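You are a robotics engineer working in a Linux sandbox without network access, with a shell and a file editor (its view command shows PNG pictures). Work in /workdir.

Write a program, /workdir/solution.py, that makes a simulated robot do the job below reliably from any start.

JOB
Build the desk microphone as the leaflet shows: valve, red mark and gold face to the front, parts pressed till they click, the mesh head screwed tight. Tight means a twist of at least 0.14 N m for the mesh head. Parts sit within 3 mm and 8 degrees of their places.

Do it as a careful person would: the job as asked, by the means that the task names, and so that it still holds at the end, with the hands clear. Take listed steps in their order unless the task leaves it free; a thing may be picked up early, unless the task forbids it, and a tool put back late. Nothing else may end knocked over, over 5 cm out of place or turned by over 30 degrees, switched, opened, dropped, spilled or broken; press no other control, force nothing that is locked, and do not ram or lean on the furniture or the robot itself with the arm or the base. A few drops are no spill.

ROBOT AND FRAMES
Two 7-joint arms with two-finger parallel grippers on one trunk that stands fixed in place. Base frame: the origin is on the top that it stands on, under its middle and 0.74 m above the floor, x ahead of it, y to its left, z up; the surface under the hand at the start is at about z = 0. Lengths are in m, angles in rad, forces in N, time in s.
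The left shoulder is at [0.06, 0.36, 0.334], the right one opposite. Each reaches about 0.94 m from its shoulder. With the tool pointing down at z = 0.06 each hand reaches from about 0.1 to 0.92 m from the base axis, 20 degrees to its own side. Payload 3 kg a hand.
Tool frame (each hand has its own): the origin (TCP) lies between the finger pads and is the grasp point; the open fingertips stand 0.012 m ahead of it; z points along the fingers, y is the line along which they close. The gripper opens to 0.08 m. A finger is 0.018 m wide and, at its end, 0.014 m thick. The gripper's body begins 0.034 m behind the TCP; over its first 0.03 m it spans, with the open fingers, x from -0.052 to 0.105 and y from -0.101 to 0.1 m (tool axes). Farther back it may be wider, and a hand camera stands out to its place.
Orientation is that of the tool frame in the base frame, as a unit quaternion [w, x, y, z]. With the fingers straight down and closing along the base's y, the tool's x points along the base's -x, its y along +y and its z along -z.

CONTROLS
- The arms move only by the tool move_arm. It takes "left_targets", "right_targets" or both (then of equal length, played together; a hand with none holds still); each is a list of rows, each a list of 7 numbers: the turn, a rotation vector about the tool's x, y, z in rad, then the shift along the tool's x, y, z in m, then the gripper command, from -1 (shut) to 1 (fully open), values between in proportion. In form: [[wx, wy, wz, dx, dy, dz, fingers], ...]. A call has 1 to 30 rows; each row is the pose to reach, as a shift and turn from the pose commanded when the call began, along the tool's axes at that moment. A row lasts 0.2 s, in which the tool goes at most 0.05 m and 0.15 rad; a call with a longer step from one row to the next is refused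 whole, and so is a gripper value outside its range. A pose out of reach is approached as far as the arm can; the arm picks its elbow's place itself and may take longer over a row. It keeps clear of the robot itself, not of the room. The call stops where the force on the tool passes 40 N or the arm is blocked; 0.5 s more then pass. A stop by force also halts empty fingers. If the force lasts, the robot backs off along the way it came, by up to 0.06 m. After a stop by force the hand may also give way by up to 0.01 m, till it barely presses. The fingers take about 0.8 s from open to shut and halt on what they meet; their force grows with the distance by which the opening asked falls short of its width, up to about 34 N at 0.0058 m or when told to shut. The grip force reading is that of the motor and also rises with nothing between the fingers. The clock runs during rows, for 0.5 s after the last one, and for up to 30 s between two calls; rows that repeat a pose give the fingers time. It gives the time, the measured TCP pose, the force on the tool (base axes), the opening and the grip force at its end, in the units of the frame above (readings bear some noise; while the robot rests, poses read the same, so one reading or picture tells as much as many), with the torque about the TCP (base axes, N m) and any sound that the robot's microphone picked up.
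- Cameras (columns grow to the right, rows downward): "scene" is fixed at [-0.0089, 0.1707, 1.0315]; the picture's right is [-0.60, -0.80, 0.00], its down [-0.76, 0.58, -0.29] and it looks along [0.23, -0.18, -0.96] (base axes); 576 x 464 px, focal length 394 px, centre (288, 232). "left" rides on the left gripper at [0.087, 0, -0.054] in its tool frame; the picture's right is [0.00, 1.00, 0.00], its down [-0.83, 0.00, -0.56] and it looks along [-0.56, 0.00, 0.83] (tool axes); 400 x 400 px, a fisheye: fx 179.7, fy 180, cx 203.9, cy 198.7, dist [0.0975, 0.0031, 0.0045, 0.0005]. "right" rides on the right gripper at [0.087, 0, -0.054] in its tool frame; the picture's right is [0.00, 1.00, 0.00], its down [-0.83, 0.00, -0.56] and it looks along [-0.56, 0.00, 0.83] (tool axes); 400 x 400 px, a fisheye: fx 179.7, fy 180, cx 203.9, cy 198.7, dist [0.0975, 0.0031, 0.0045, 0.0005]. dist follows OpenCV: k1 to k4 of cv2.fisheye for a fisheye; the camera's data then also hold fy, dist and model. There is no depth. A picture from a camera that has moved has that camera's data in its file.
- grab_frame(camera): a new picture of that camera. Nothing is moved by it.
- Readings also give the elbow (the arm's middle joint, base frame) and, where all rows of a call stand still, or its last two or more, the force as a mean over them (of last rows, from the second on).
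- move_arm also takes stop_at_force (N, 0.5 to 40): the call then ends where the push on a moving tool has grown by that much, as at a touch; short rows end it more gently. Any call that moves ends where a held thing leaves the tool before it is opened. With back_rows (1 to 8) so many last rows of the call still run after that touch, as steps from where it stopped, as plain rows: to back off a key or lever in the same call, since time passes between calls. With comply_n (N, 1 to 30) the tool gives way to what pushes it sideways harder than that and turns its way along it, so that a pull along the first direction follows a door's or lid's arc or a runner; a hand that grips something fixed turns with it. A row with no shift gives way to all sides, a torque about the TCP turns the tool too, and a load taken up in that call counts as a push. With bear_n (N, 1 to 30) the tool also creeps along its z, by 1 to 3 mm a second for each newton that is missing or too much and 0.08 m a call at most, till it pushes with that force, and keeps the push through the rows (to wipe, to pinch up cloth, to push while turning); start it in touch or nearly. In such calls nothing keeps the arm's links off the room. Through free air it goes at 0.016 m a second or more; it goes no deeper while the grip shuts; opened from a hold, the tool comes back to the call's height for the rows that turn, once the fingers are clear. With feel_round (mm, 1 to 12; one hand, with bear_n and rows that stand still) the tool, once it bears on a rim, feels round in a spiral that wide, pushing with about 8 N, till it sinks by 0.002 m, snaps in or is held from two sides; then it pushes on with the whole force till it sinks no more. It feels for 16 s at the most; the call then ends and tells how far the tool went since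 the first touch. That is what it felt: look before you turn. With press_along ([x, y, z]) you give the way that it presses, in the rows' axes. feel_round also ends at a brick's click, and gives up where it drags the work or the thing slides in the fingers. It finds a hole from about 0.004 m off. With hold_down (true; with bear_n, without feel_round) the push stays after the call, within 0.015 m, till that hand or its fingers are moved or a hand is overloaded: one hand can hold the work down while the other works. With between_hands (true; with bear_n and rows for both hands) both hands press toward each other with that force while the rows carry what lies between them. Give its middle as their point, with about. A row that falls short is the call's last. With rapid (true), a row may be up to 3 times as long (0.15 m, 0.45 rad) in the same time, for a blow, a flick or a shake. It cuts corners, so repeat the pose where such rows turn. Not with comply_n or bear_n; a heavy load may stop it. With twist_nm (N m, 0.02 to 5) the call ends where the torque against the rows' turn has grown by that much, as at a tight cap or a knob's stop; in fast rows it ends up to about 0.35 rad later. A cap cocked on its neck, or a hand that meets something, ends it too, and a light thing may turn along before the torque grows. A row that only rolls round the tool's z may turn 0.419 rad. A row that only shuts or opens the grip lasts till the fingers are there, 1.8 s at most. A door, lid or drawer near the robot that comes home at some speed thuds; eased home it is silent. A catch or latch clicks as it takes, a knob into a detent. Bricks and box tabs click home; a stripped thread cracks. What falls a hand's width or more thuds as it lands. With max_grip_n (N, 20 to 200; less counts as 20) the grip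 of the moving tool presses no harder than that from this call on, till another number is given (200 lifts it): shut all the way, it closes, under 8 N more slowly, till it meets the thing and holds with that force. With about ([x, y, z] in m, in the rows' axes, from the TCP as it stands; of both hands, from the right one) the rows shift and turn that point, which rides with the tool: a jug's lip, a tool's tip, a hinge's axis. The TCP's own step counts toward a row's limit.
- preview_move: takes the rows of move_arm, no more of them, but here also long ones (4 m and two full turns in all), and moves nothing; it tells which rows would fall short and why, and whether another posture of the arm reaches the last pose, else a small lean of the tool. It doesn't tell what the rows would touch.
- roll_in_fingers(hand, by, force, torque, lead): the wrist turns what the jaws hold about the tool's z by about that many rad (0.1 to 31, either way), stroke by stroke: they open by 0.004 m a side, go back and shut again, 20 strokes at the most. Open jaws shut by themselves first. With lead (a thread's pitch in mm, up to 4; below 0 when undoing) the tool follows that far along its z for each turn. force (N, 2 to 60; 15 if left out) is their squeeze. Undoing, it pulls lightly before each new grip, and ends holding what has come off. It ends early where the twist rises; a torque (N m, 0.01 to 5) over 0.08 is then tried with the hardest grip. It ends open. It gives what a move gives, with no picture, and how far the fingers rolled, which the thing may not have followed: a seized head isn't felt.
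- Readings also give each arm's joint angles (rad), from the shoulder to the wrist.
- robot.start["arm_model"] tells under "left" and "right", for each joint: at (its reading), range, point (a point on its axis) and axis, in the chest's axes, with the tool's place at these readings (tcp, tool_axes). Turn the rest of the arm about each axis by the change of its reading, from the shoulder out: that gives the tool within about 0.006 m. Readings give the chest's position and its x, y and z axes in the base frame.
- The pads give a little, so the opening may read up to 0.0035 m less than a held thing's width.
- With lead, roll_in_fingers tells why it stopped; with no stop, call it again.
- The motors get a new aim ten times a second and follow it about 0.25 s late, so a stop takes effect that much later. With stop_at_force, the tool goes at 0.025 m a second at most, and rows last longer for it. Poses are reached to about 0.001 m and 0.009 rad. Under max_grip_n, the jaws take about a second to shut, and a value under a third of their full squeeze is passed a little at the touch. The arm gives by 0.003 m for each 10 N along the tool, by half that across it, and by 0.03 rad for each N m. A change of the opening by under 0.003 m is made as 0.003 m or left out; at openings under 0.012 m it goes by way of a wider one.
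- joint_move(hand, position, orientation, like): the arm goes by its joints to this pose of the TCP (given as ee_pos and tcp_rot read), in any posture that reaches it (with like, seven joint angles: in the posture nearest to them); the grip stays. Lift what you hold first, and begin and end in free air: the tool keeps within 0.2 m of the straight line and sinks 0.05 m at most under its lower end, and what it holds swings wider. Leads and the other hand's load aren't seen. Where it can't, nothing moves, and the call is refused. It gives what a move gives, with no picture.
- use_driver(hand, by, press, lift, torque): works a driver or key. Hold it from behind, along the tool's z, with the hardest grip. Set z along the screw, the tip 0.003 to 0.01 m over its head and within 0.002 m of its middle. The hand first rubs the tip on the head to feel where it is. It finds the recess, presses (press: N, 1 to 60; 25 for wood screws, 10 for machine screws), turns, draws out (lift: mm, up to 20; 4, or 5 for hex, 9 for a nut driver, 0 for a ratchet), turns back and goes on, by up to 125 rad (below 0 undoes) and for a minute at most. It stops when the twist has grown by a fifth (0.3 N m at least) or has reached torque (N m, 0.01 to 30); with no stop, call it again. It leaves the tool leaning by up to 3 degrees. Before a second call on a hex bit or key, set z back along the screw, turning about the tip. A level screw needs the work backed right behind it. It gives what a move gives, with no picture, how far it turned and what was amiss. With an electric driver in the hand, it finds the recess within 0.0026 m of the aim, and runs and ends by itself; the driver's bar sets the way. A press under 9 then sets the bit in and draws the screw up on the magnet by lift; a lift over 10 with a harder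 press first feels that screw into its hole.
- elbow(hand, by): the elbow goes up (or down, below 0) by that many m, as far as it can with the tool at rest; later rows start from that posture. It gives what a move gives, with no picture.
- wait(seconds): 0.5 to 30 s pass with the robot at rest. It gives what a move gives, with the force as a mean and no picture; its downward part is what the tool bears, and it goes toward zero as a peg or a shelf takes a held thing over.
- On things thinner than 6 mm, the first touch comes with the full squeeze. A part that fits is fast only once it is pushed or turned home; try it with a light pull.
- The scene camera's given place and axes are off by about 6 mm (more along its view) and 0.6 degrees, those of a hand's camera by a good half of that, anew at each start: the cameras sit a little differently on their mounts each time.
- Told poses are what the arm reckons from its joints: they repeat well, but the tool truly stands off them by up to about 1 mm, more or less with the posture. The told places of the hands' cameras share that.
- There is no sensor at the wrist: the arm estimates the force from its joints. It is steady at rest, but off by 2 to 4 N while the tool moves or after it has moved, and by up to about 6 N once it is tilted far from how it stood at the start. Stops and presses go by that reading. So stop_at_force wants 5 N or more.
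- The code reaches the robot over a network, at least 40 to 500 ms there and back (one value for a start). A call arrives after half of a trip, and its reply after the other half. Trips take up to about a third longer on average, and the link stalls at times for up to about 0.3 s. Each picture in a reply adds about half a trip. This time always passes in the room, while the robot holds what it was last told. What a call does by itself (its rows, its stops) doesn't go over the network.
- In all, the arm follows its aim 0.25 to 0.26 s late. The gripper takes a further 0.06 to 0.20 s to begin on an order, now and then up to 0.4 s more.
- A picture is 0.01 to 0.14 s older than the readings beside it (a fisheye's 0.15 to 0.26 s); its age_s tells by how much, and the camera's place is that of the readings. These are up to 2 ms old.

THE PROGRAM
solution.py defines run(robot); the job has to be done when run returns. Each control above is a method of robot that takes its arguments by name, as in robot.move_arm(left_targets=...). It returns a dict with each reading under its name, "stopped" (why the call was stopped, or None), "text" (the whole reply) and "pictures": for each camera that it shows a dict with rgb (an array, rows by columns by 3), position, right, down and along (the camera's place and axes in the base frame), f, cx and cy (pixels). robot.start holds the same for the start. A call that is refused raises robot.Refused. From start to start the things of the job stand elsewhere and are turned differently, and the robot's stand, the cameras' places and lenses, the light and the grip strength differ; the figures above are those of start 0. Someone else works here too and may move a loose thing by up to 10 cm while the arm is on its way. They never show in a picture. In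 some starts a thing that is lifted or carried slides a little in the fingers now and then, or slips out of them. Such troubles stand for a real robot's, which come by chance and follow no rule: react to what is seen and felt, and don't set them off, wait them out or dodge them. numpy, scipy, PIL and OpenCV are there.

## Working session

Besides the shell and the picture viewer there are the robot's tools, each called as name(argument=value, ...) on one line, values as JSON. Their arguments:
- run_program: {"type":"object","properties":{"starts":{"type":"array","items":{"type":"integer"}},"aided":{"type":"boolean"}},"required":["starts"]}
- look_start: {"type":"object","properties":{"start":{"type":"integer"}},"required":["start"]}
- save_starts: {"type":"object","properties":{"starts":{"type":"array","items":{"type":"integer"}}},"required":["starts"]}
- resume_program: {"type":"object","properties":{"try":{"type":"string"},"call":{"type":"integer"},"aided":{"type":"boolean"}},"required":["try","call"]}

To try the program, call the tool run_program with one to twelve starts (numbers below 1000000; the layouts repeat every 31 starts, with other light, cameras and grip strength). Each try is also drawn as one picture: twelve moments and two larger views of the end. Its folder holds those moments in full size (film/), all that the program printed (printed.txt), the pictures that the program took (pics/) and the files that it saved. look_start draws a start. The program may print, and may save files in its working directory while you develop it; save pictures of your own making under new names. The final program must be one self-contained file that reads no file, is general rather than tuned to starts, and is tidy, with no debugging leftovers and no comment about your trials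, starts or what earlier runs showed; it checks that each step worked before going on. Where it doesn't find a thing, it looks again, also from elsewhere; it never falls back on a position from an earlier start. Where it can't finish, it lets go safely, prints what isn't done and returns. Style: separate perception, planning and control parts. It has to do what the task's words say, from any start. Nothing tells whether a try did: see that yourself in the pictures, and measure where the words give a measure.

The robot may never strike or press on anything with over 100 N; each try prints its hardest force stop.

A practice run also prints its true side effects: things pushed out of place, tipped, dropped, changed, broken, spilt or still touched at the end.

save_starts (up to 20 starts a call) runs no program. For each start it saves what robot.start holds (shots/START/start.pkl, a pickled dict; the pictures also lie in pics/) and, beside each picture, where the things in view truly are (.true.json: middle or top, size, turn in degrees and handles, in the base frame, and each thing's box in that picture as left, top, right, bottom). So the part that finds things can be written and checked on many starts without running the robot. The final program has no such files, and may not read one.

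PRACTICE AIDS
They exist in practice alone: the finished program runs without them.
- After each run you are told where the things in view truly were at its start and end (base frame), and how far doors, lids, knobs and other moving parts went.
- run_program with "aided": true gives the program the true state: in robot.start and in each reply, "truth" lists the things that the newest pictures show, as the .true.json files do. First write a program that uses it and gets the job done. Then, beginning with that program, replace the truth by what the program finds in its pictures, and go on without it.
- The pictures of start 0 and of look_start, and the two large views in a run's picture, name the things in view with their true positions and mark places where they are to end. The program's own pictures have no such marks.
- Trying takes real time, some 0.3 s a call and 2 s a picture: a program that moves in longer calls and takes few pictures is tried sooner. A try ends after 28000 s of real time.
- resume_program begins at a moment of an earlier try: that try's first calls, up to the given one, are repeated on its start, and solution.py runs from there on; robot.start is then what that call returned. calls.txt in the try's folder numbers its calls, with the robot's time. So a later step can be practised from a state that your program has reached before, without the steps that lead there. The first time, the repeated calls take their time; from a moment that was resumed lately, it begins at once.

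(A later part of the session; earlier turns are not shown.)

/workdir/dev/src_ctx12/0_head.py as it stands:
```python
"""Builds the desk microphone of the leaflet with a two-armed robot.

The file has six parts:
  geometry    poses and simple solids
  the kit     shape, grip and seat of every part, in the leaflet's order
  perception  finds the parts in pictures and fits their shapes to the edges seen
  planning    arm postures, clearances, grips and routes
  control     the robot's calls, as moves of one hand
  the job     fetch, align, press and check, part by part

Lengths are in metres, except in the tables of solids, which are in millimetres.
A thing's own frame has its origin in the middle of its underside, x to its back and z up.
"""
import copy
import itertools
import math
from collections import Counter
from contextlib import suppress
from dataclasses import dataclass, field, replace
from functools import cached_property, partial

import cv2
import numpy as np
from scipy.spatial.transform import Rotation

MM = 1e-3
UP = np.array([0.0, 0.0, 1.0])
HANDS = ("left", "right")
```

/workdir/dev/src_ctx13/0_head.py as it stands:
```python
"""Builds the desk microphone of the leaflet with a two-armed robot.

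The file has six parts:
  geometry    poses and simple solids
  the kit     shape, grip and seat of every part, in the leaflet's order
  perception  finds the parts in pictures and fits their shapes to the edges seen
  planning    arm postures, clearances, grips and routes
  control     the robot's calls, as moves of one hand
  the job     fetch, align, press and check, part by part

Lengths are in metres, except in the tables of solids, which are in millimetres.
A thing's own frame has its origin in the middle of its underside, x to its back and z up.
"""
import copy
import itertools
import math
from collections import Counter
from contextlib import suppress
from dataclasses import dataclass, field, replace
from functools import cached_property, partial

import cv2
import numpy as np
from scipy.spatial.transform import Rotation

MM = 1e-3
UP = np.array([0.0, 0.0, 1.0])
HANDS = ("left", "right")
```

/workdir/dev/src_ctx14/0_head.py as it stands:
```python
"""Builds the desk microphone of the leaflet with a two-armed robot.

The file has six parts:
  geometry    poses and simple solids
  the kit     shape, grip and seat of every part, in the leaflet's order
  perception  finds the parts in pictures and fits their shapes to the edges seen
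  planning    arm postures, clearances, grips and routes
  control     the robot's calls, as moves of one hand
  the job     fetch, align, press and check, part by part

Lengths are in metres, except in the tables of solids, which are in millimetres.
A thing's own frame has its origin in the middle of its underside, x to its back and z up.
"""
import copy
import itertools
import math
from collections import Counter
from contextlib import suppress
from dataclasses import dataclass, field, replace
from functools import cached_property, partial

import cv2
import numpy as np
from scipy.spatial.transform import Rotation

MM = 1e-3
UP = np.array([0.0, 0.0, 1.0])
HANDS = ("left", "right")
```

```bash
cd /workdir && cat src/2_kit.py
```

```text
# ======================================================================================
# The kit
# ======================================================================================

FACING = pose(turn=(0, math.pi / 2, 0))  # for solids whose axis runs from front to back
ANY_SIDE = tuple(range(0, 360, 15))
BY_FACES = (90, 270)


@dataclass(frozen=True, eq=False)
class Thing:
    name: str
    solids: list                 # the first one gives its plan
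    colour: tuple = ()           # light, warmth and greenness against the bench, each with its spread
    levels: tuple = (0,)         # heights at which that colour fills its plan (mm)
    keyed: bool = False          # whether its turn about z matters
    yaws: tuple = (0,)           # the turns in which its plan is looked for (degrees)
    turn_step: int = 360         # the steps in which its turn is looked for (degrees)
    slot: tuple = ()             # its place in the rack's frame (mm), if it stands there

    def at(self, place):
        return Body(self.solids, place)

    @property
    def itself(self):
        """The thing as it stands upright."""
        return self


@dataclass(frozen=True)
class Hold:
    point: tuple                 # where the fingers hold a part (mm)
    width: float                 # its width there (mm)
    headings: tuple = ANY_SIDE   # from where the hand may come (degrees)
    setback: float = 0           # how far the pads stay back from that point, toward the camera (mm)

    @property
    def flat(self):
        """Whether the fingers meet flat faces, and so turn the part into line."""
        return len(self.headings) == 2


@dataclass(frozen=True, eq=False)
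class Part(Thing):
    hold: Hold = None
    spare_holds: tuple = ()      # holds that only serve to fetch it out of a tight corner
    seat: tuple = (0, 0, 0)      # its place when home, in the foot's frame (mm)
    entry: float = 0             # how far above the seat it meets what takes it (mm)
    snug: float = 3.5            # from this height down it is past every rim (mm)
    base: Thing = None           # the part that takes it, if that is not the foot
    clicks: bool = True          # whether a latch takes it when it is home
    lean: float = 0              # how far it leans back in its slot (rad)


@dataclass(frozen=True, eq=False)
class Fallen(Part):
    """A part as it has landed after a fall: on its side with its top toward x, or upside down."""
    part: Part = None
    rest: np.ndarray = None      # the part's pose in this one's frame

    @property
    def itself(self):
        return self.part


def fallen(part, height, radius, colour=None, ends=True):
    """A round part as it lies after a fall. It is held across, near its top, or else by its ends if they are flat."""
    rest = pose(np.array([-height / 2, 0, radius]) * MM) @ FACING
    level, toward_top = max(radius, 14), max(height / 2 - 18, 2)
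    by_ends = (Hold((0, 0, max(level, 2 * radius - 6)), height, BY_FACES),) if ends else ()
    return Fallen(
        f"fallen {part.name}", [solid.moved(rest) for solid in part.solids], colour or part.colour, levels=(radius,),
        keyed=True, yaws=tuple(range(0, 180, 30)), turn_step=20, entry=part.entry, part=part, rest=rest,
        hold=Hold((toward_top, 0, level), part.hold.width, (0, 180)),
        spare_holds=(Hold((-toward_top, 0, level), part.hold.width, (0, 180)), *by_ends))


def upturned(part, height, hole, colour=None):
    """A round part that stands on its top, so that the hole in its underside shows."""
    rest = pose(UP * height * MM, (0, math.pi, 0))
    underside = Round(0, 0, height - 1, height, part.hold.width / 2, hole, show="th")
    return Fallen(f"upturned {part.name}", [solid.moved(rest) for solid in part.solids] + [underside],
                  colour or part.colour, levels=(height,), entry=part.entry, part=part, rest=rest,
                  hold=Hold((0, 0, max(height - 18, 18)), part.hold.width))


def fallen_screen(height, slope):
    """The pop screen on its face, with the middle of its disc at a height and its stem rising at a slope."""
    rest = pose(UP * height * MM, (0, slope, 0)) @ FACING @ pose(-UP * 137.8 * MM)
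    neck = Hold(tuple(carried(rest, UP * 89 * MM) / MM + UP * 8), 12.5, (0, 180))
    return Fallen("fallen pop screen", [solid.moved(rest) for solid in SCREEN.solids], SCREEN.colour, levels=(height,),
                  keyed=True, turn_step=8, entry=SCREEN.entry, part=SCREEN, rest=rest, hold=neck)


def fallen_capsule(roll, inlay, colour):
    """The capsule as it lies flat: gold face up, or rolled over by half a turn. It is held by its rim."""
    rest = pose(UP * 6 * MM) @ FACING @ standing(0, 0, roll) @ pose(-UP * 33.6 * MM)
    solids = [Round(0, 0, 0, 12, 15.9, show="tbs"), Round(0, 0, 12, 12.1, inlay, show="t"),
              Block(-20, 0, 1.3, 10.7, 9.6, 15.4, show="tbso"), Block(-28.5, 0, 4.2, 7.8, 7.6, 8.6, show="tbso")]
    return Fallen("fallen gold capsule", solids, colour, levels=(12,), keyed=True, turn_step=10, entry=CAPSULE.entry,
                  part=CAPSULE, rest=rest, hold=Hold((0, 0, 13), 32, (0, 15, -15, 180, 165, -165)),
                  spare_holds=(Hold((0, 0, 13), 32, (45, -45, 135, -135)),))


BENCH_COLOUR = ((0.03, 0.2), (-0.01, 0.06), (0, 0.012))

FOOT = Thing(
    "foot",
    [Block(0, 0, 0, 28, 124.5, 151.7, bevel=4, show="to"), Round(38, 54, 27, 28.2, 16, show="t"),
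     Round(38, 54, 28, 35, 6, show="sb"), Round(12, 0, 28, 38, 10.4, show="ts"), Block(12, 0, 38, 50, 10, 10),
     Block(-47, 0, 28, 44, 16, 16, show="t"), Round(-40, 54, 28, 44, 2.5), Round(-40, -54, 28, 44, 2.5)],
    colour=((-0.38, 0.3), (-0.57, 0.08), (-0.01, 0.015)), levels=(28,), keyed=True,
    yaws=tuple(range(-90, 90, 6)), turn_step=180)
LEAFLET = Thing(
    "leaflet",
    [Block(-82, 0, -1, 0, 29, 420), Block(70, 0, 0, 265, 50, 420),
     Block(1, 0, 0, 300, 2, 420, show="tbso", frame=pose((-96.5 * MM, 0, 0), (0, math.radians(28), 0)))],
    colour=((0.25, 0.25), (-0.32, 0.06), (-0.02, 0.015)), keyed=True, yaws=tuple(range(-45, 46, 3)))
RACK = Thing("rack", [Block(0, 0, 0, 20, 48, 260, bevel=1, show="to")], keyed=True)

RING = Part(
    "damper ring",
    [Round(0, 0, 0, 9.7, 25.1, hole=11.6, show="tbsh")],
    colour=((-0.1, 0.35), (0.74, 0.25), (0.02, 0.04)), levels=(9,),
    hold=Hold((0, 0, 14), 50), seat=(12, 0, 28), entry=22, snug=7, clicks=False)
CAN = Part(
    "transformer can",
    [Round(0, 0, 12, 24, 15.15, show="tbs"), Round(0, 0, 0, 31, 15), Round(0, 0, 31, 32, 14.1, show="t")],
    colour=((-0.1, 0.55), (-0.36, 0.12), (-0.025, 0.03)), levels=(31,),
    hold=Hold((0, 0, 16), 30), spare_holds=(Hold((0, 0, 26), 30),), seat=(38, 54, 28.5), entry=8)
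FRAME = Part(
    "frame",
    [Round(0, 0, 0, 18.5, 26.9, show="tbso"), Round(0, 0, 18, 22.7, 24.3, show="to"),
     Round(-12, 0, 22, 29.4, 9.9, hole=4.8, show="th"),
     Block(6, 19.5, 24, 82, 8, 5.5, show="so"), Block(6, -19.5, 24, 82, 8, 5.5, show="so")],
    colour=((-0.1, 0.45), (-0.25, 0.1), (0.005, 0.02)), levels=(22,), keyed=True, turn_step=10,
    hold=Hold((6, 0, 60), 45, (0, 180)), spare_holds=tuple(Hold((6, y, 68), 8, BY_FACES) for y in (19.5, -19.5)),
    seat=(12, 0, 38), entry=12, snug=8)
BOARD = Part(
    "green board",
    [Block(0, 0, 0, 56.3, 1.6, 39.7, show="tso"), Block(3.5, 0, 15, 35, 5.5, 27)],
    colour=((-0.85, 0.35), (-0.2, 0.3), (0.5, 0.17)), levels=(40,), keyed=True,
    hold=Hold((0, 0, 50), 1.6, BY_FACES), seat=(18, 0, 61), entry=60, snug=6, base=FRAME, clicks=False,
    slot=(0, 95, 8), lean=0.06)
VALVE = Part(
    "glass valve",
    [Round(0, 0, 14, 44, 9.5, bevel=8, show="tso"), Round(0, 0, 7.7, 14.4, 9.5, show="tbs"), Round(0, 0, 0, 8, 4.5)],
    colour=((-0.25, 0.35), (-0.23, 0.12), (-0.02, 0.015)), levels=(30,),
    hold=Hold((0, 0, 36), 19), seat=(0, 0, 61), entry=7, base=FRAME, slot=(0, 30, 15))
SLEEVE = Part(
    "body sleeve",
    [Round(0, 0, 0, 69.9, 27.15, hole=25.05, show="tbsh")],
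    colour=((-0.2, 0.3), (-0.08, 0.07), (0.025, 0.015)), levels=(5, 65),
    hold=Hold((0, 0, 52), 54), spare_holds=(Hold((0, 0, 62), 54),),
    seat=(12, 0, 56), entry=64, base=FRAME, clicks=False)
PLATE = Part(
    "head plate",
    [Round(0, 0, 6.4, 16.5, 26.7, show="tbso"), Round(0, 0, 0, 6, 24.5), Round(0, 0, 15, 21.2, 23.5, show="t"),
     Block(0, 0, 20, 21.3, 4, 9, show="t"), Block(-17.5, 0, 20, 21.3, 9, 6.5, show="t")],
    colour=((-0.85, 0.35), (-0.41, 0.09), (-0.05, 0.025)), levels=(17,), keyed=True,
    hold=Hold((0, 0, 19), 54), spare_holds=(Hold((0, 0, 20), 54, tuple(range(0, 360, 4)), setback=5),),
    seat=(12, 0, 120), entry=6, snug=2.8, base=SLEEVE)
CAPSULE = Part(
    "gold capsule",
    [Round(-33.6, 0, -6.1, 5.9, 15.9, show="tbs", frame=FACING),
     Round(-33.6, 0, -6.15, -6.1, 12.1, show="b", frame=FACING),
     Block(0, 0, 8, 18, 9.4, 15.4, show="so"), Block(0, 0, 0, 8, 3.6, 8.6)],
    colour=((-0.2, 0.45), (0.4, 0.3), (0.14, 0.08)), levels=(34,), keyed=True,
    hold=Hold((0, 0, 38), 12, BY_FACES), seat=(12, 0, 133), entry=8, snug=5, base=PLATE, slot=(0, -25, 12))
HEAD = Part(
    "mesh head",
    [Round(0, 0, 9, 62.5, 26.2, bevel=11, show="tso"), Round(0, 0, 0, 8.6, 27.1, show="tbs")],
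    colour=((-0.3, 0.45), (-0.3, 0.15), (-0.035, 0.015)), levels=(15, 52),
    hold=Hold((0, 0, 36), 54), spare_holds=(Hold((0, 0, 46), 54),),
    seat=(12, 0, 139.7), entry=44, base=PLATE, clicks=False)
KNOBS = [Part(
    f"{label} knob",
    [Round(0, 0, 0, 16.6, 11.1, bevel=1.3, show="tbso"), Round(0, 0, 16, 17, 7.8, show="t")],
    colour=((0.15, 0.35), (0, 0.25), (0.07, 0.06)), levels=(16,),
    hold=Hold((0, 0, 16), 22), seat=(-40, y, 30), entry=14, snug=8)
    for label, y in (("left", 54), ("right", -54))]
SCREEN = Part(
    "pop screen",
    [Round(-137.8, 0, -2.8, 2.8, 34.7, show="tbso", frame=FACING), Block(0, 0, 76.5, 103, 10.5, 12.5, show="sbo"),
     Block(0, 0, 15, 17.5, 12, 12.5, show="t"), Block(0, 0, 0, 76, 3.6, 3.8, show="so")],
    colour=((-1.25, 0.35), (-0.33, 0.12), (-0.04, 0.025)), levels=(138,), keyed=True,
    hold=Hold((0, 0, 160), 5.5, BY_FACES), seat=(-47, 0, 29), entry=15, snug=8, slot=(0, -100, 5))

SCREEN_BERTH = [Round(-137.8, 0, -7, 7, 39, frame=FACING)]  # to keep clear of: a light touch tips the screen

STEPS = [RING, CAN, FRAME, BOARD, VALVE, SLEEVE, PLATE, CAPSULE, HEAD, *KNOBS, SCREEN]
FALLEN = [fallen(CAN, 32, 15.1, colour=((-0.3, 0.35), (-1.4, 0.25), (-0.12, 0.03))),  # its blue band
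          fallen(SLEEVE, 70, 27.1), fallen(HEAD, 62.5, 27, ends=False), *(fallen(knob, 17, 11.1) for knob in KNOBS),
          upturned(CAN, 32, 6), upturned(HEAD, 62.5, 23.5, colour=((-2.1, 0.6), (-0.28, 0.3), (-0.03, 0.06))),
          fallen_capsule(0, 12.1, ((0.1, 0.4), (0.7, 0.2), (0.31, 0.08))),
          fallen_capsule(math.pi, 13.4, ((-0.9, 0.35), (-0.42, 0.12), (-0.03, 0.025))),
          fallen_screen(5.3, 0), fallen_screen(8, 0.15)]  # flat, or with its stem on the rack
HEAD_LEAD = 1.5 * MM / (2 * math.pi)  # how far the head sinks for each radian
RED_MARKS = np.array([(-17.5, 0, 21.8), (-26.9, 0, 11.5)]) * MM  # on the plate's top and on its rim

# The walls and the other jobs on the bench, in the frame of the rack, which is screwed down.
ROOM = [Block(85, -455, 0, 1500, 1500, 200), Block(515, 305, 0, 1500, 200, 2000), Round(-60, 748, 0, 70, 68),
        Block(-15, 955, 0, 200, 400, 200), Block(285, 925, 0, 270, 300, 300)]

MAST = Body([Round(0, 0, 0, 85, 45), Round(-15, 0, 0, 1100, 22, frame=pose(turn=(0, -0.1, 0)))])
MAST_BRACKET = Body([Block(-15, 0, 87, 105, 170, 54)])
ARM_BASES = Body([solid for y in (360, -360) for solid in (Round(60, y, 0, 333, 70), Block(15, y, 0, 60, 190, 180))])
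ARM_GUARDS = Body([Round(60, y, 0, 152, 103) for y in (360, -360)])  # the robot keeps its hands out of these
ROBOT_BODY = [MAST, MAST_BRACKET, ARM_BASES]
CAMERA = pose((0.087, 0, -0.054)) @ pose(turn=(0, -math.radians(34), 0)) @ pose(turn=(0, 0, math.pi / 2))


def gripper_solids(gap):
    side = gap / 2 / MM
    return [Block(0, 0, -100, -34, 44, 204)] + [
        Block(0, sign * (side + out), z0, z1, depth, width) for sign in (1, -1)
        for out, z0, z1, depth, width in ((7, -8, 12, 18, 14), (15, -34, -6, 21, 24))]


def finger_pads(gap):
    """The dark pads as the hand's camera shows them; their rounded inner faces give no edges."""
    side = gap / 2 / MM
    return [solid for sign in (1, -1) for solid in (
        Block(0, sign * (side + 4.31), -4.53, 9.18, 18.8, 8.62, show="tbso"), Block(0, sign * side, -7, 13, 22, 1))]
```

```bash
cd /workdir && sed -n 400,1010p src/6_job.py
```

```text
    def __init__(self, scout):
        self.scout, self.pilot, self.bench = scout, scout.pilot, scout.bench
        self.arms = scout.arms
        self.arm = self.hold = self.source = None  # of the part that is held
        self.badly_held = False
        self.slides = Counter()                    # how often each part has seemed to slide

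    def install(self, part):
        """One try at fitting a part, from wherever the last try ended."""
        if self.arm and not self.holds_on():
            self.note_fall()
        self.scout.locate_missing()
        if self.arm and (self.badly_held or self.bench.held is not part or self.hold in part.spare_holds):
            self.put_down()
        for _ in range(4):
            if lying := self.bench.lying(part):
                self.stand_up(lying)
                self.scout.locate_missing()
        if not self.arm:
            self.fetch(part)
        self.set_in(part)

    def note_fall(self):
        part = self.bench.held.itself
        self.bench.last_seen[part] = self.arm.tool[:3, 3]
        self.bench.fell.add(part)
        self.let_go(0)

    # ---- taking

    def transfer(self, part, holds, source, targets):
        """The best way to take a part at source and set it at one of the targets."""
        def spaces(arm, hold):
            taking = self.pilot.free_space(arm, pick_opening(hold))
            return taking, self.pilot.free_space(arm, release_opening(hold), part)

        return cheapest(plan_transfer(part, hold, source, targets, [spaces(arm, hold) for arm in self.arms.values()])
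                        for hold in holds)

    def fetch(self, part):
        """Picks a part up for setting it in; out of a tight corner, by way of a free spot on the bench."""
        if part not in self.bench.places:
            raise Trouble(f"the {part.name} does not stand upright")
        source, seat = self.bench.places[part], self.bench.seat(part)
        plan = self.transfer(part, [part.hold], source, [seat])
        if plan.cost > self.AWKWARD and not part.slot:
            for spot in parking_spots(self.bench.obstacles(part), 3):
                parking = standing(*spot, yaw_of(seat))
                detour = self.transfer(part, [part.hold, *part.spare_holds], source, [parking])
                if (detour.cost + 3 < plan.cost
                        and self.transfer(part, [part.hold], parking, [seat]).cost < self.AWKWARD):
                    self.pick(part, detour)
                    self.put_down([parking])
                    plan = self.transfer(part, [part.hold], parking, [seat])
                    break
        self.pick(part, plan)

    def righting(self, lying, source, spots):
        """The best way to stand up a part that lies at source.

        The capsule goes straight onto the microphone, and the pop screen back into its slot.
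        Any other part is let go on one of the spots, as straight as the hand allows.
        """
        if lying.part is CAPSULE:
            return self.transfer(lying, [lying.hold], source, [self.bench.seat(CAPSULE) @ inverse(lying.rest)])
        if lying.part is SCREEN:
            slots = [self.bench.slot(SCREEN) @ standing(0, 0, yaw) @ inverse(lying.rest) for yaw in (0, math.pi)]
            return self.transfer(lying, [lying.hold], source, slots)
        plan = Transfer()
        for share in (0.2, 0.45, 0.7):
            if plan.cost > 1.5 * self.AWKWARD:
                plan = cheapest([plan, self.transfer(lying, [lying.hold], source, righted(lying, spots, share))])
        return plan

    def stand_up(self, lying):
        """Stands a fallen part up. One that lies awkwardly for that is only laid on a free spot for now."""
        source, spots = self.bench.places[lying], parking_spots(self.bench.obstacles(lying), 3)
        plan = righting = self.righting(lying, source, spots)
        log('righting', float(plan.cost))  #DEV
        if plan.cost > 2 * self.AWKWARD:
            laid = [standing(*spot, yaw) for spot in spots for yaw in np.radians(np.arange(0, 360, 45))]
            detours = [self.transfer(lying, [lying.hold, *lying.spare_holds], source, [place]) for place in laid]
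            plan = next((detour for detour in sorted(detours, key=lambda detour: detour.cost)
                         if detour.cost + 6 < plan.cost
                         and self.righting(lying, detour.target, spots).cost < 2 * self.AWKWARD), plan)
        self.pick(lying, plan)
        if plan is righting and lying.part is CAPSULE:
            self.arm.load = self.arm.gripped = CAPSULE.at(self.arm.load.pose @ lying.rest)
            self.bench.held = CAPSULE
        elif plan is righting and lying.part is SCREEN:
            self.return_to_slot(lying, plan.target)
        else:
            self.put_down([plan.target])
            self.bench.lose(lying)

    def return_to_slot(self, lying, target):
        """Stands the held, fallen part in the rack. It swings in the fingers as it is turned upright."""
        arm, stroke = self.arm, self.stroke_to(target)
        self.pilot.approach(arm, stroke)
        self.check_hold()
        arm.load = lying.at(fit_slid(arm.look(), arm.gripped, arm.tool).pose)
        log('   swung', arm.load.pose @ inverse(arm.gripped.pose), true_slide(arm, lying.part))  #DEV
        low = target @ inverse(arm.load.pose)
        arm.settle(raised(low, (lying.entry + 4) * MM), 0.025, stop_at_force=10)
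        if not self.lower(lying, low):
            self.probe(lying, low)
        self.bench.find(lying.part, self.bench.slot(lying.part))
        arm.fingers(release_opening(self.hold))
        arm.move(arm.aim @ pose((0, 0, -0.03)), 0.025, stop_at_force=10)
        self.let_go(stroke.height)

    def pick(self, part, plan):
        if plan.hand is None:
            self.bench.lose(part)
            raise Trouble(f"neither hand can get at the {part.name}")
        log('plan', part.name, plan.hand, 'cost', float(plan.cost), 'pitch %.0f' % -math.degrees(math.asin(plan.take.low[2, 0])), plan.take.posture.round(1), 'slack %.0f' % (plan.take.slack * 1000))  #DEV
        arm, opening = self.arms[plan.hand], pick_opening(plan.hold)
        grip = inverse(self.bench.places[part]) @ plan.take.low
        arm.fingers(opening)
        if part.slot and plan.hold.flat:
            self.scout.see_face(arm, part)
        self.pilot.approach(arm, plan.take)
        low = self.scout.see_standing(arm, part) @ grip
        if best_stroke(self.pilot.free_space(arm, opening), low, plan.take.height, least=-0.005).posture is None:
            raise Trouble(f"the {part.name} has to be taken another way")
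        try:
            self.grasp(arm, part, plan.hold, grip, low)
        except Trouble:
            arm.fingers(opening)
            arm.move(raised(low, plan.take.height), 0.08)
            raise
        fake_racked(arm, part)  #DEV
        arm.rise(0.02, 0.04) or arm.move(raised(low, plan.take.height), 0.1)
        self.check_grip()

    def grasp(self, arm, part, hold, grip, low):
        if arm.move(raised(low, 0.03), 0.08) or arm.move(low, 0.025, stop_at_force=10):
            arm.barred.append(low)
            self.bench.lose(part)
            raise Trouble(f"the fingers did not get down to the {part.name}")
        place = self.scout.see_between_fingers(arm, part)
        error = inverse(place @ grip) @ arm.tool
        log('at grip', error)  #DEV
        if length(error[:3, 3]) > 0.8 * MM or hold.flat and length(turn_of(error)) > 0.025:
            arm.move(place @ grip @ inverse(arm.tool) @ arm.aim, 0.02)
        held = inverse(arm.tool) @ place
        if hold.flat:
            point = np.array(hold.point) * MM
            held = pose(carried(held, point), turn_of(inverse(grip))) @ pose(-point)
        held[1, 3] -= carried(held, np.array(hold.point) * MM)[1]
        fake_slide(arm, part)  #DEV
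        arm.fingers(0, max_grip_n=200)
        log('gripped', 'gap %.1f' % (arm.gap * 1000), arm.reading('finger_force'), arm.reading('wrist_force'))  #DEV
        if not self.gap_fits(arm, hold):
            self.bench.lose(part)
            raise Trouble(f"the fingers missed the {part.name}")
        self.arm, self.hold, self.source = arm, hold, self.bench.places.pop(part)
        arm.load = arm.gripped = part.at(held)
        self.bench.held = part
        arm.look(); note('gripped', part=part.name, hand=arm.hand, mount=arm.mount, held=held); true_slide(arm, part, True)  #DEV

    @staticmethod
    def gap_fits(arm, hold):
        return max(0.4, hold.width - 5) < arm.gap / MM < hold.width + 2

    def holds_on(self):
        return self.gap_fits(self.arm, self.hold)

    def check_hold(self):
        if not self.holds_on():
            raise Trouble(f"the {self.bench.held.name} slipped out of the fingers")

    def check_grip(self):
        """Sees that the part is still held as it was gripped. Returns the view."""
        self.check_hold()
        view = self.arm.look()
        self.check_hold()
        if not self.scout.see_load(self.arm, view, margin=0.2 + 0.06 * self.slides[self.bench.held]):
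            self.slides[self.bench.held] += 1
            self.take_anew("has slid in the fingers")
        return view

    def take_anew(self, reason):
        self.badly_held = True
        raise Trouble(f"the {self.bench.held.name} {reason}")

    # ---- setting down

    def stroke_to(self, target):
        arm, part = self.arm, self.bench.held
        space = self.pilot.free_space(arm, release_opening(self.hold))
        return plan_setting(part, arm.load.pose, target, space, arm.joints)

    def put_down(self, places=()):
        """Stands the held part at one of the places, or else where it came from; a part of the rack, in its slot."""
        arm, part = self.arm, self.bench.held
        places = [self.bench.slot(part)] if part.slot else [*places, self.source, *self.free_spots()]
        strokes = map(self.stroke_to, places)
        if not (stroke := next((stroke for stroke in strokes if stroke.posture is not None), None)):
            arm.load = arm.gripped
            raise Trouble(f"there is no place to put the {part.name} down")
        self.pilot.approach(arm, stroke)
        self.check_hold()
        stood, view = stroke.low @ arm.load.pose, arm.look()
        self.scout.see_load(arm, view, margin=0.12 if self.badly_held else 0.2)
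        self.scout.check_things(view.behind([part.at(arm.tool @ arm.load.pose)]))
        low = stood @ inverse(arm.load.pose)
        if not part.slot:
            self.touch_down(low)
        elif not self.lower(part, low):
            self.probe(part, low)
        self.bench.places[part] = stood
        if self.badly_held:
            self.bench.fell.add(part.itself)
        self.let_go(stroke.height)

    def free_spots(self):
        return [standing(*spot, yaw_of(self.source)) for spot in parking_spots(self.bench.obstacles(), 5)]

    def touch_down(self, low):
        """Lowers the held part until the bench bears it, however far it may have slid."""
        arm = self.arm
        stopped = arm.move(raised(low, 0.028), 0.025, stop_at_force=6)
        if stopped in (None, FELL_SHORT):
            stopped = arm.rise(low[2, 3] - 0.01 - arm.aim[2, 3], 0.01, stop_at_force=6)
        log('down %.1f' % (self.height_over(low) * 1000))  #DEV
        if self.height_over(low) > (0.005 if stopped == FELL_SHORT else 0.035):
            arm.barred.append(low)
            arm.rise(0.02)
            self.take_anew("does not get down to the bench")

    def give_up(self):
        """Gets rid of a part that is still held: back to its place if that can be done, else onto the bench."""
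        with suppress(Trouble):
            if self.arm and self.holds_on():
                persist(self.put_down, tries=2)
        if self.arm and self.holds_on():
            with suppress(Trouble):
                self.pilot.approach(self.arm, cheapest(map(self.stroke_to, self.free_spots())))
            self.arm.rise(-self.arm.tool[2, 3], 0.02, stop_at_force=6)
        if self.arm:
            self.let_go(0.08)

    def set_in(self, part):
        arm, rig = self.arm, self.arm.rig
        stroke = self.stroke_to(self.bench.seat(part))
        if stroke.posture is None:
            self.take_anew("has to be taken another way")
        self.pilot.approach(arm, stroke)
        due = self.bench.latches + part.clicks
        try:
            home = self.line_up(part, stroke.low)
            if part is HEAD:
                self.cap(raised(home, self.HEAD_DROP))
            else:
                if not self.lower(part, home):
                    home = self.gauge(part, home) if part.slot else home
                    self.probe(part, home)
                if part is PLATE and rig.latched < due:
                    self.turn_to_front(stroke.height + 0.01)
                self.fasten(part, home, due)
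        except Trouble:
            arm.rise(stroke.low[2, 3] + stroke.height - arm.aim[2, 3], 0.03, stop_at_force=25)
            raise
        self.bench.fitted[part] = inverse(self.bench.places[FOOT]) @ self.bench.seat(part)
        self.bench.latches = max(due, rig.latched)
        self.let_go(stroke.height + 0.01)
        if rig.latched < due and part is not HEAD or not self.scout.see_fitted(arm, part):
            raise Defect(f"the {part.name} did not stay in its place")

    def line_up(self, part, home):
        """Brings the held part just over its seat. Returns the tool pose at which it is home."""
        arm = self.arm
        for height in (0.004, 0.003):
            yaw = yaw_of(home @ arm.load.pose)
            seat = self.scout.see_seat(arm, part, self.check_grip())
            home = (seat if part.keyed else standing(*seat[:2, 3], yaw, seat[2, 3])) @ inverse(arm.load.pose)
            if arm.settle(raised(home, part.entry * MM + height), 0.025, stop_at_force=10):
                log('early %.1f' % (self.height_over(home) * 1000), arm.reading('wrist_force'))  #DEV
                if self.height_over(home) > (part.entry + 6) * MM and not part.slot:
                    self.take_anew("touches too early")
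        log('before', inverse(raised(home, part.entry * MM + height)) @ arm.tool)  #DEV
        return home

    def height_over(self, home):
        return self.arm.tool[2, 3] - home[2, 3]

    def lower(self, part, home):
        """Lowers the held part until something bears it. Returns whether it is then in its place."""
        arm, snug = self.arm, part.snug * MM
        for _ in range(6):
            stopped = None
            for level, speed in ((0.008, 0.015), (-0.005, 0.008)):
                if not stopped and arm.aim[2, 3] > home[2, 3] + level:
                    stopped = arm.rise(home[2, 3] + level - arm.aim[2, 3], speed, stop_at_force=6)
            touch = self.height_over(home)
            log('touch %.1f' % (touch * 1000), arm.reading('wrist_force'), (arm.tool - home)[:2, 3] * 1000)  #DEV
            if stopped == FELL_SHORT:
                arm.barred.append(home)
                raise Trouble(stopped)
< truncated lines 302-304 >
...arm.push(4)
                log('borne %.1f' % (self.height_over(home) * 1000), arm.reading('wrist_force'), (arm.tool - home)[:2, 3] * 1000)  #DEV
                arm.ease()
            if not snug < self.height_over(home) < touch - 1.5 * MM:
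                break
        return self.height_over(home) <= snug or arm.rig.latched > self.bench.latches

    def gauge(self, part, home):
        """Feels beside the hole how far a part has slid, which the camera misses edge on. Returns its true home."""
        arm = self.arm
        top = raised(home, part.entry * MM + min(self.height_over(home) + 3 * MM, HOVER))
        for above in (top, top @ pose((0, 3.5 * MM, 0))):
            arm.move(above, 0.025)
        arm.move(raised(arm.aim, home[2, 3] + (part.entry - 1) * MM - top[2, 3]), 0.008, stop_at_force=6)
        slide = self.height_over(home) - part.entry * MM
        log('gauge %.1f' % (slide * 1000), arm.reading('wrist_force'))  #DEV
        if slide < 2.5 * MM:
            return home
        arm.load = arm.gripped = part.at(inverse(raised(home, slide)) @ home @ arm.load.pose)
        return raised(home, slide)

    def probe(self, part, home):
        """Gets the held part down into its place, trying ever farther aside while it meets a rim."""
        axes = np.column_stack([unit(np.cross(home[:3, 1], UP)), home[:3, 1]])
        for offset in probe_offsets(part):
            self.arm.rise(0.005, 0.02)
            self.arm.settle(raised(pose(axes @ offset) @ home, self.height_over(home)), 0.01)
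            self.check_hold()
            if self.lower(part, home):
                return
        self.badly_held = not part.slot
        raise Trouble(f"the {part.name} does not go in")

    def turn_to_front(self, height):
        """Lets the plate rest on the sleeve for a look from above, since it may have turned in the fingers unseen."""
        arm = self.arm
        arm.ease()
        resting, place = arm.tool, arm.tool @ arm.load.pose
        arm.fingers(release_opening(self.hold), rows=3)
        arm.rise(height)
        astray = self.scout.see_turn(arm, place)
        log('astray %.1f' % math.degrees(astray), truth_of(arm.rig, 'head plate', 'microphone foot'))  #DEV
        arm.settle(resting, 0.025, stop_at_force=10)
        arm.fingers(0)
        log('regripped', inverse(resting) @ arm.tool, 'gap %.1f' % (arm.gap * 1000), arm.reading('wrist_force'))  #DEV
        self.check_hold()
        if abs(astray) > 0.3:
            self.take_anew("has turned in the fingers")
        if abs(astray) > 0.035:
            arm.move(place @ standing(0, 0, -astray) @ inverse(place) @ arm.aim, 0.01)
            log('turned', inverse(resting) @ arm.tool, arm.reading('wrist_force'))  #DEV

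    def press(self, part, home, due):
        """Presses ever harder until the latch clicks; a part that has none is pressed down firmly."""
        arm, floor = self.arm, min(self.height_over(home) - 3 * MM, -2.5 * MM)
        P = []  #DEV
        for step in (8, *[3] * 24):
            arm.push(step)
            P.append('%.1f:%.0f,%.0f,%.0f' % (self.height_over(home) * 1000, *arm.force))  #DEV
            pressed = arm.rig.latched >= due and (part.clicks or arm.force[2] >= self.FIRM)
            if pressed or arm.force[2] >= self.HARDEST or self.height_over(home) < floor:
                break
        log('press', *P)  #DEV
        arm.ease()

    def fasten(self, part, home, due):
        """Presses a part home and opens the fingers. Unless all latches then hold, it is gripped anew as it sits."""
        arm = self.arm
        for _ in range(3):
            self.press(part, home, due)
            arm.fingers(release_opening(self.hold), rows=3)
            if arm.rig.latched >= due:
                return
            arm.rise(max(1.5 * MM - self.height_over(home), 0), 0.02)
            arm.fingers(0)
        self.badly_held = not part.slot
        raise Trouble(f"the {part.name} does not click")

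    def cap(self, above_thread):
        """Lowers the head over the capsule without leaning on anything: a sideways push unlatches the plate."""
        for _ in range(3):
            if not self.arm.move(above_thread, 0.012, stop_at_force=6):
                return
            log('cap stop %.1f' % (self.height_over(above_thread) * 1000), self.arm.reading('wrist_force'))  #DEV
            if self.height_over(above_thread) < 2 * MM:
                return
        self.take_anew("does not go over the capsule")

    def let_go(self, rise):
        arm, opening = self.arm, release_opening(self.hold)
        if arm.opening != opening:
            arm.fingers(opening)
        arm.load = self.arm = self.hold = self.bench.held = None
        self.badly_held = False
        if rise:
            arm.rise(rise)


class HeadDriver:
    """Screws the head down, stroke by stroke.

    The plate under the head unlatches at a sideways push of a few newtons. So the fingers first feel for the
    head's axis, close in two stages and only when they stand on it, and the robot listens after every step.
    """

    GRIP_HEIGHT = 34.5 * MM
    WIDE, NARROW = 0.07, 0.0575       # openings for coming down, and between grips
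    GRIP_FORCE = 11                   # the fingers slip before the foot turns (N)
    GIVE = 0.15 * MM                  # of finger and microphone, for each newton that the grip's motor feels
    STEP = 0.16                       # rad
    FREE_RUN, LONGEST_RUN = 18.2, 30  # the head turns freely for at least and at most so long (rad)
    TIGHT = 0.15                      # N m; the reading is noisy, so the head has to bear that in five strokes
    MARK_ASTRAY = math.radians(12)    # what is allowed, and what the picture may be off

    def __init__(self, scout):
        self.scout, self.pilot, self.bench = scout, scout.pilot, scout.bench
        self.turned = 0.0
        self.arm = self.span = None
        self.origin = None            # the tool on the head's axis, turned as it is for a grip
        self.width = None             # the opening at which both fingers just touch

    def tighten(self):
        self.scout.locate_missing()
        seat = self.bench.seat(HEAD)
        sweep = cheapest(plan_sweep(self.pilot.free_space(arm, self.WIDE), carried(seat, UP * self.GRIP_HEIGHT),
                                    yaw_of(seat)) for arm in self.pilot.arms.values())
        if sweep.hand is None:
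            raise Trouble("neither hand can turn the mesh head")
        log('sweep', sweep.hand, sweep.stroke.posture.round(1), sweep.span, inverse(seat) @ sweep.stroke.low)  #DEV
        self.arm = arm = self.pilot.arms[sweep.hand]
        arm.fingers(self.WIDE)
        self.pilot.approach(arm, sweep.stroke)
        self.scout.check_things(arm.look(), FOOT)
        self.origin, self.span = sweep.stroke.low.copy(), sweep.span
        self.origin[:2, 3] = self.bench.seat(HEAD)[:2, 3]
        try:
            if stopped := arm.move(self.origin, 0.025, stop_at_force=8):
                raise Trouble(f"the fingers did not get round the mesh head: {brief(stopped)}")
            self.feel_axis()
            self.screw()
            self.check_mark()
        finally:
            arm.fingers(self.WIDE)
            arm.rise(sweep.stroke.height)

    @property
    def popped(self):
        return self.arm.rig.latched < self.bench.latches

    @property
    def off_axis(self):
        """Where the tool stands from the head's axis, along and across its fingers as they are turned for a grip."""
        return (inverse(self.origin) @ self.arm.tool)[:2, 3]

    def tool_at(self, angle, along=0.0, down=0.0):
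        return self.origin @ pose(turn=(0, 0, angle)) @ pose((along, 0, down))

    def spin(self, angle, **offsets):
        """Turns the tool about the head's axis by the last joint alone."""
        turn = angle - turn_of(inverse(self.origin) @ self.arm.tool)[2]
        stopped = self.arm.swing(spun(self.arm.hand, self.arm.joints, turn), self.tool_at(angle, **offsets))
        if stopped and "left the tool" not in stopped:
            raise Trouble(f"the hand does not turn: {brief(stopped)}")

    def touch(self, angle, side):
        """Moves the open hand sideways till a finger meets the head. Returns how far off the axis that was."""
        arm, start = self.arm, self.tool_at(angle)
        for shift in np.arange(0.7, 7, 0.35) * MM:
            arm.move(start @ pose((0, side * shift, 0)), 0.01)
            if (push := arm.reading("finger_force")) > 0.55:
                reached = (inverse(start) @ arm.tool)[1, 3]
                note('touch', shift=shift, reached=reached, push=push)  #DEV
                arm.move(start, 0.01)
                return reached - side * push * self.GIVE
        raise Trouble("the fingers do not feel the mesh head")

    def feel_axis(self):
        """Finds the head's axis and width by touching it from four sides."""
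        directions, middles, plays = [], [], []
        self.arm.fingers(self.NARROW + 4 * MM)
        self.arm.fingers(self.NARROW)
        for angle in (self.span, 0):
            self.spin(angle)
            ends = [self.touch(angle, side) for side in (1, -1)]
            directions.append(self.tool_at(angle)[:2, 1])
            middles.append(np.mean(ends))
            plays.append(ends[0] - ends[1])
        log('axis', np.linalg.solve(directions, middles) * 1000, 'plays', np.array(plays) * 1000, [n['push'] for n in _REC['notes'] if n['kind'] == 'touch'][-4:])  #DEV
        if abs(plays[0] - plays[1]) > 1.5 * MM or not 1.5 * MM < np.mean(plays) < 7 * MM:
            raise Trouble("the fingers' touches on the mesh head do not agree")
        self.origin[:2, 3] += np.linalg.solve(directions, middles)
        self.width = self.NARROW - np.mean(plays) - 0.6 * MM
        self.relatch()

    def line_up(self):
        """Turns the open hand back for a grip, and shakes its joints loose till it stands midway round the head."""
        self.spin(0)
        for tolerance in np.linspace(0.35, 0.7, 12) * MM:
            if abs(error := self.off_axis[1]) < tolerance:
                return
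            note('nudge', error=error)  #DEV
            aim = self.arm.aim @ pose((0, -0.3 * error, 0))
            self.arm.play([aim @ pose(turn=(0, 0, turn)) for turn in (0.06, 0.12, 0.06, 0)])
        raise Trouble("the hand does not settle on the mesh head's axis")

    def grip(self):
        self.line_up()
        self.arm.fingers(self.width + 1.1 * MM, rows=3)
        self.arm.fingers(self.width - self.GRIP_FORCE / GRIP_STIFFNESS - 0.1 * MM, rows=2)
        excess = self.arm.reading("finger_force") - self.GRIP_FORCE
        self.width += 0.3 * np.clip(excess, -4, 4) / GRIP_STIFFNESS

    def relatch(self):
        """A plate that has come unlatched takes again when it is set straight and let go."""
        for _ in range(3):
            if self.popped:
                self.grip()
                self.spin(0, down=2 * MM)
                self.arm.fingers(self.NARROW, rows=8)
        if self.popped:
            raise Defect("the head plate came unlatched")

    def screw(self):
        """Runs the head down in long strokes, then feels for the tight spot in short ones."""
        twists = [0.0]
        while sum(twist >= self.TIGHT for twist in twists) < 5:
            if self.turned > self.LONGEST_RUN:
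                raise Defect("the mesh head does not get tight")
            angle = 0.1 if twists[-1] >= 0.09 else np.clip(self.FREE_RUN - self.turned, 0.2, self.span)
            twists.append(self.stroke(angle))
        print(f"The mesh head is tight: it bore {sorted(twists)[-3]:.2f} N m.")

    def stroke(self, angle):
        """Grips, turns and lets go. Returns the twist that the head bore at the end."""
        arm = self.arm
        self.grip()
        along = self.off_axis[0]
        p0 = self.off_axis * 1000; track = [np.zeros(2)]  #DEV
        reached, step = 0.0, angle / math.ceil(angle / self.STEP - 0.01)
        while reached < angle - step / 2 and not self.popped:
            reached += step
            self.spin(reached, along=along, down=0.6 * MM + reached * HEAD_LEAD)
            track.append((inverse(self.tool_at(reached, along)) @ arm.tool)[:2, 3] * 1000)  #DEV
        if (popped := self.popped) and reached:
            reached -= step / 2
            self.spin(reached, along=along, down=2 * MM)
        self.turned += reached
        borne = arm.reading("moment")[2]
        f1 = arm.reading("finger_force")  #DEV
        arm.fingers(self.NARROW, rows=3)
        note('stroke', angle=angle, turned=self.turned, F=f1, twist=borne - arm.reading("moment")[2], p0=p0, track=np.abs(track).max(), truth=truth_of(arm.rig, 'mesh head', 'head plate', 'microphone foot'))  #DEV
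        if popped:
            self.relatch()
            self.feel_axis()
            return 0.0
        return borne - arm.reading("moment")[2]

    def check_mark(self):
        """Sees that the plate has not turned along with the head."""
        self.spin(0)
        view = self.arm.look().behind(self.bench.bodies(PLATE))
        place = self.bench.place(PLATE)
        turned = best_turn([view], PLATE, place)
        S = [n for n in _REC['notes'] if n['kind'] == 'stroke']; log('strokes', len(S), 'nudges', sum(n['kind'] == 'nudge' for n in _REC['notes']), 'max off %.1f' % max(n['track'] for n in S), ' '.join('%.1f:%.0fN:%.0f' % (n['turned'], n['F'], n['twist'] * 100) for n in S[-8:]), S[-1]['truth'])  #DEV
        log('mark', inverse(place) @ turned)  #DEV
        note('mark', hand=self.arm.hand, mount=self.arm.mount, place=place)  #DEV
        if apart(turned, place)[1] > self.MARK_ASTRAY:
            raise Defect("the red mark has turned away from the front")


def persist(step, *arguments, tries=8):
    """Tries a step until it goes without trouble."""
    for tries_left in reversed(range(tries)):
        try:
            return step(*arguments)
        except Trouble as trouble:
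            log('TROUBLE', trouble)  #DEV
            if not tries_left:
                raise
            print(f"Trying again: {trouble}.")


def run(robot):
    rig = Rig(robot)
    pilot = Pilot(rig, Bench())
    scout = Scout(pilot)
    fitter = Fitter(scout)
    steps = [("find the parts", scout.survey)]
    for part in STEPS:
        steps.append((f"fit the {part.name}", partial(fitter.install, part)))
        if part is HEAD:
            steps.append(("screw the mesh head tight", HeadDriver(scout).tighten))
    restore_state(rig, pilot.bench, steps)  #DEV
    try:
        while steps:
            log('-----', steps[0][0]); note_state(rig, pilot.bench, steps[0][0])  #DEV
            persist(steps[0][1])
            steps.pop(0)
        print("The microphone is built.")
    except (Trouble, Defect) as reason:
        log('GAVE UP', reason)  #DEV
        print(f"Stopped: {reason}. Not done: {', '.join(name for name, _ in steps)}.")
    fitter.give_up()
    for arm in rig.arms.values():
        with suppress(Trouble):
            persist(pilot.rest, arm, tries=3)
```

```bash
cd /workdir && cat dev/q19.py dev/look.py dev/ed.py; cat runs/090_start200/printed.txt; cat runs/090_start202/printed.txt; cat runs/090_start204/printed.txt; ls runs/090_start202/pics | head -80; nproc
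```

```text
from look import *
import glob,json,os
from PIL import Image
def load(f):
    j=json.load(open(f[:-4]+'.json')); j['rgb']=np.array(Image.open(f).convert('RGB')); j['camera']=f.split('_')[-1][:-4]
    for k in('position','right','down','along'): j[k]=np.array(j[k])
    return View(j,np.eye(4),[])
if __name__=='__main__':
    fs=sorted(glob.glob('/workdir/runs/083_start175/pics/*.png')); c=np.array([0.409,-0.329,0.006]); V=[]
    for f in fs[56:]:
        if 'scene' in f: continue
        v=load(f)
        if v.sees(c[None])[0]: V.append((length(v.eye-c),os.path.basename(f),v))
    print([(n,round(d,2)) for d,n,v in V])
    late=[x for x in V if int(x[1][:3])>420]; late.sort(key=lambda x:x[0])
    show(col([row([virt(v,c,0.06,300) for d,n,v in late[k:k+4]]) for k in (0,4)]))
from exp import *
import cam as C
def virt(v,target,half,n=420,up=UP,bodies=(),g=0.7,ticks=True):
    "perspective view from the camera toward target; plane through target, scale in mm"
    target=np.array(target,float); d=unit(target-v.eye); L=length(target-v.eye); r=unit(np.cross(d,up)); dn=np.cross(d,r); s=2*half/n
    j,i=np.meshgrid(np.arange(n)-(n-1)/2,np.arange(n)-(n-1)/2)
    im=sample(v.rgb,v.project(target+j[...,None]*r*s+i[...,None]*dn*s),cv2.INTER_CUBIC); im=np.clip(np.maximum(im,0)**g*265,0,255).astype(np.uint8)
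    for b in bodies:
        P=carried(b.pose,v.outline(b,2.5)[0]) if isinstance(b,Body) else np.atleast_2d(b)
        q=P-v.eye; q=q*(L/(q@d))[:,None]; uv=np.stack([q@r,q@dn],1)/s+(n-1)/2
        for p in uv: cv2.circle(im,tuple((p*16).astype(int)),16,(255,0,0),-1,cv2.LINE_AA,4)
    return im
def ortho(v,o,ex,ey,w,h,k=8,g=0.7):
    "picture warped on a plane; o origin (m), ex, ey unit axes, w=(lo,hi), h=(lo,hi) in mm; ey up"
    X,Y=np.meshgrid(np.arange(w[0]*k,w[1]*k)/k,np.arange(h[1]*k,h[0]*k,-1)/k)
    im=sample(v.rgb,v.project(np.array(o)+X[...,None]*np.array(ex)*MM+Y[...,None]*np.array(ey)*MM),cv2.INTER_CUBIC); im=np.clip(np.maximum(im,0)**g*265,0,255).astype(np.uint8)
    for x in range(-(-w[0]//5)*5,w[1],5):
        u=int((x-w[0])*k); cv2.line(im,(u,0),(u,8),(255,0,0),1); cv2.putText(im,str(x),(u-8,20),0,0.36,(255,0,0),1)
        for y in range(-(-h[0]//5)*5,h[1],5): cv2.circle(im,(u,int((h[1]-y)*k)),1,(255,0,0),-1)
    for y in range(-(-h[0]//5)*5,h[1],5):
        u=int((h[1]-y)*k); cv2.line(im,(0,u),(8,u),(255,0,0),1); cv2.putText(im,str(y),(10,u+4),0,0.36,(255,0,0),1)
    return im
def side(v,T,w,h,k=8,g=0.7):
    "vertical plane through the axis of pose T, facing the camera"
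    ex=unit(np.cross(T[:3,3]-v.eye,T[:3,2])); return ortho(v,T[:3,3],ex,T[:3,2],w,h,k,g)
def row(ims):
    H=max(i.shape[0] for i in ims); return np.hstack([np.pad(i,((0,H-i.shape[0]),(0,4),(0,0))) for i in ims])
def col(ims):
    W=max(i.shape[1] for i in ims); return np.vstack([np.pad(i,((0,4),(0,W-i.shape[1]),(0,0))) for i in ims])
def show(im): C.save('/workdir/dev/m.png',im)
def run_views(run,cal,T):
    S=pickle.load(open(f'/workdir/runs/{run}/shots.pkl','rb')); M={}
    for h,idx in cal.items(): M[h]=calibrate(S,idx,T).mount
    return S,[views_of(S,[i],M.get(s['hand'],np.eye(4)))[0] for i,s in enumerate(S)],M
def sub(f,a,b,n=1):
    f='/workdir/src/'+F[f]; t=open(f).read(); assert t.count(a)>=1,(f,a); open(f,'w').write(t.replace(a,b,n))
def span(f,a,b,new):
    f='/workdir/src/'+F[f]; t=open(f).read(); i=t.index(a); j=t.index(b,i) if b else len(t); open(f,'w').write(t[:i]+new+t[j:])
F={0:'0_head.py',1:'1_geometry.py',2:'2_kit.py',3:'3_perception.py',4:'4_planning.py',5:'5_control.py',6:'6_job.py'}
Stopped: the damper ring did not stay in its place. Not done: fit the damper ring, fit the transformer can, fit the frame, fit the green board, fit the glass valve, fit the body sleeve, fit the head plate, fit the gold capsule, fit the mesh head, screw the mesh head tight, fit the left knob, fit the right knob, fit the pop screen.
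The mesh head is tight: it bore 0.21 N m.
Trying again: neither hand can get at the right knob.
The microphone is built.
Trying again: no longer in its place: body sleeve.
The mesh head is tight: it bore 0.21 N m.
Trying again: neither hand can get at the right knob.
Trying again: the right knob has slid in the fingers.
Trying again: the right arm did not get through: the robot refused the move.
Trying again: the right arm did not get through: the robot refused the move.
The microphone is built.
000_left.json
000_left.png
000_right.json
000_right.png
000_scene.json
000_scene.png
003_right.json
003_right.png
007_left.json
007_left.png
013_left.json
013_left.png
017_left.json
017_left.png
021_left.json
021_left.png
024_left.json
024_left.png
028_left.json
028_left.png
035_right.json
035_right.png
039_right.json
039_right.png
043_right.json
043_right.png
047_right.json
047_right.png
050_right.json
050_right.png
058_left.json
058_left.png
066_right.json
066_right.png
076_left.json
076_left.png
081_left.json
081_left.png
088_left.json
088_left.png
091_left.json
091_left.png
096_left.json
096_left.png
118_left.json
118_left.png
126_right.json
126_right.png
131_right.json
131_right.png
136_right.json
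136_right.png
140_right.json
140_right.png
144_right.json
144_right.png
161_right.json
161_right.png
169_left.json
169_left.png
173_left.json
173_left.png
180_left.json
180_left.png
184_left.json
184_left.png
187_left.json
187_left.png
206_left.json
206_left.png
210_left.json
210_left.png
213_left.json
213_left.png
218_left.json
218_left.png
223_left.json
223_left.png
228_left.json
228_left.png
2
```

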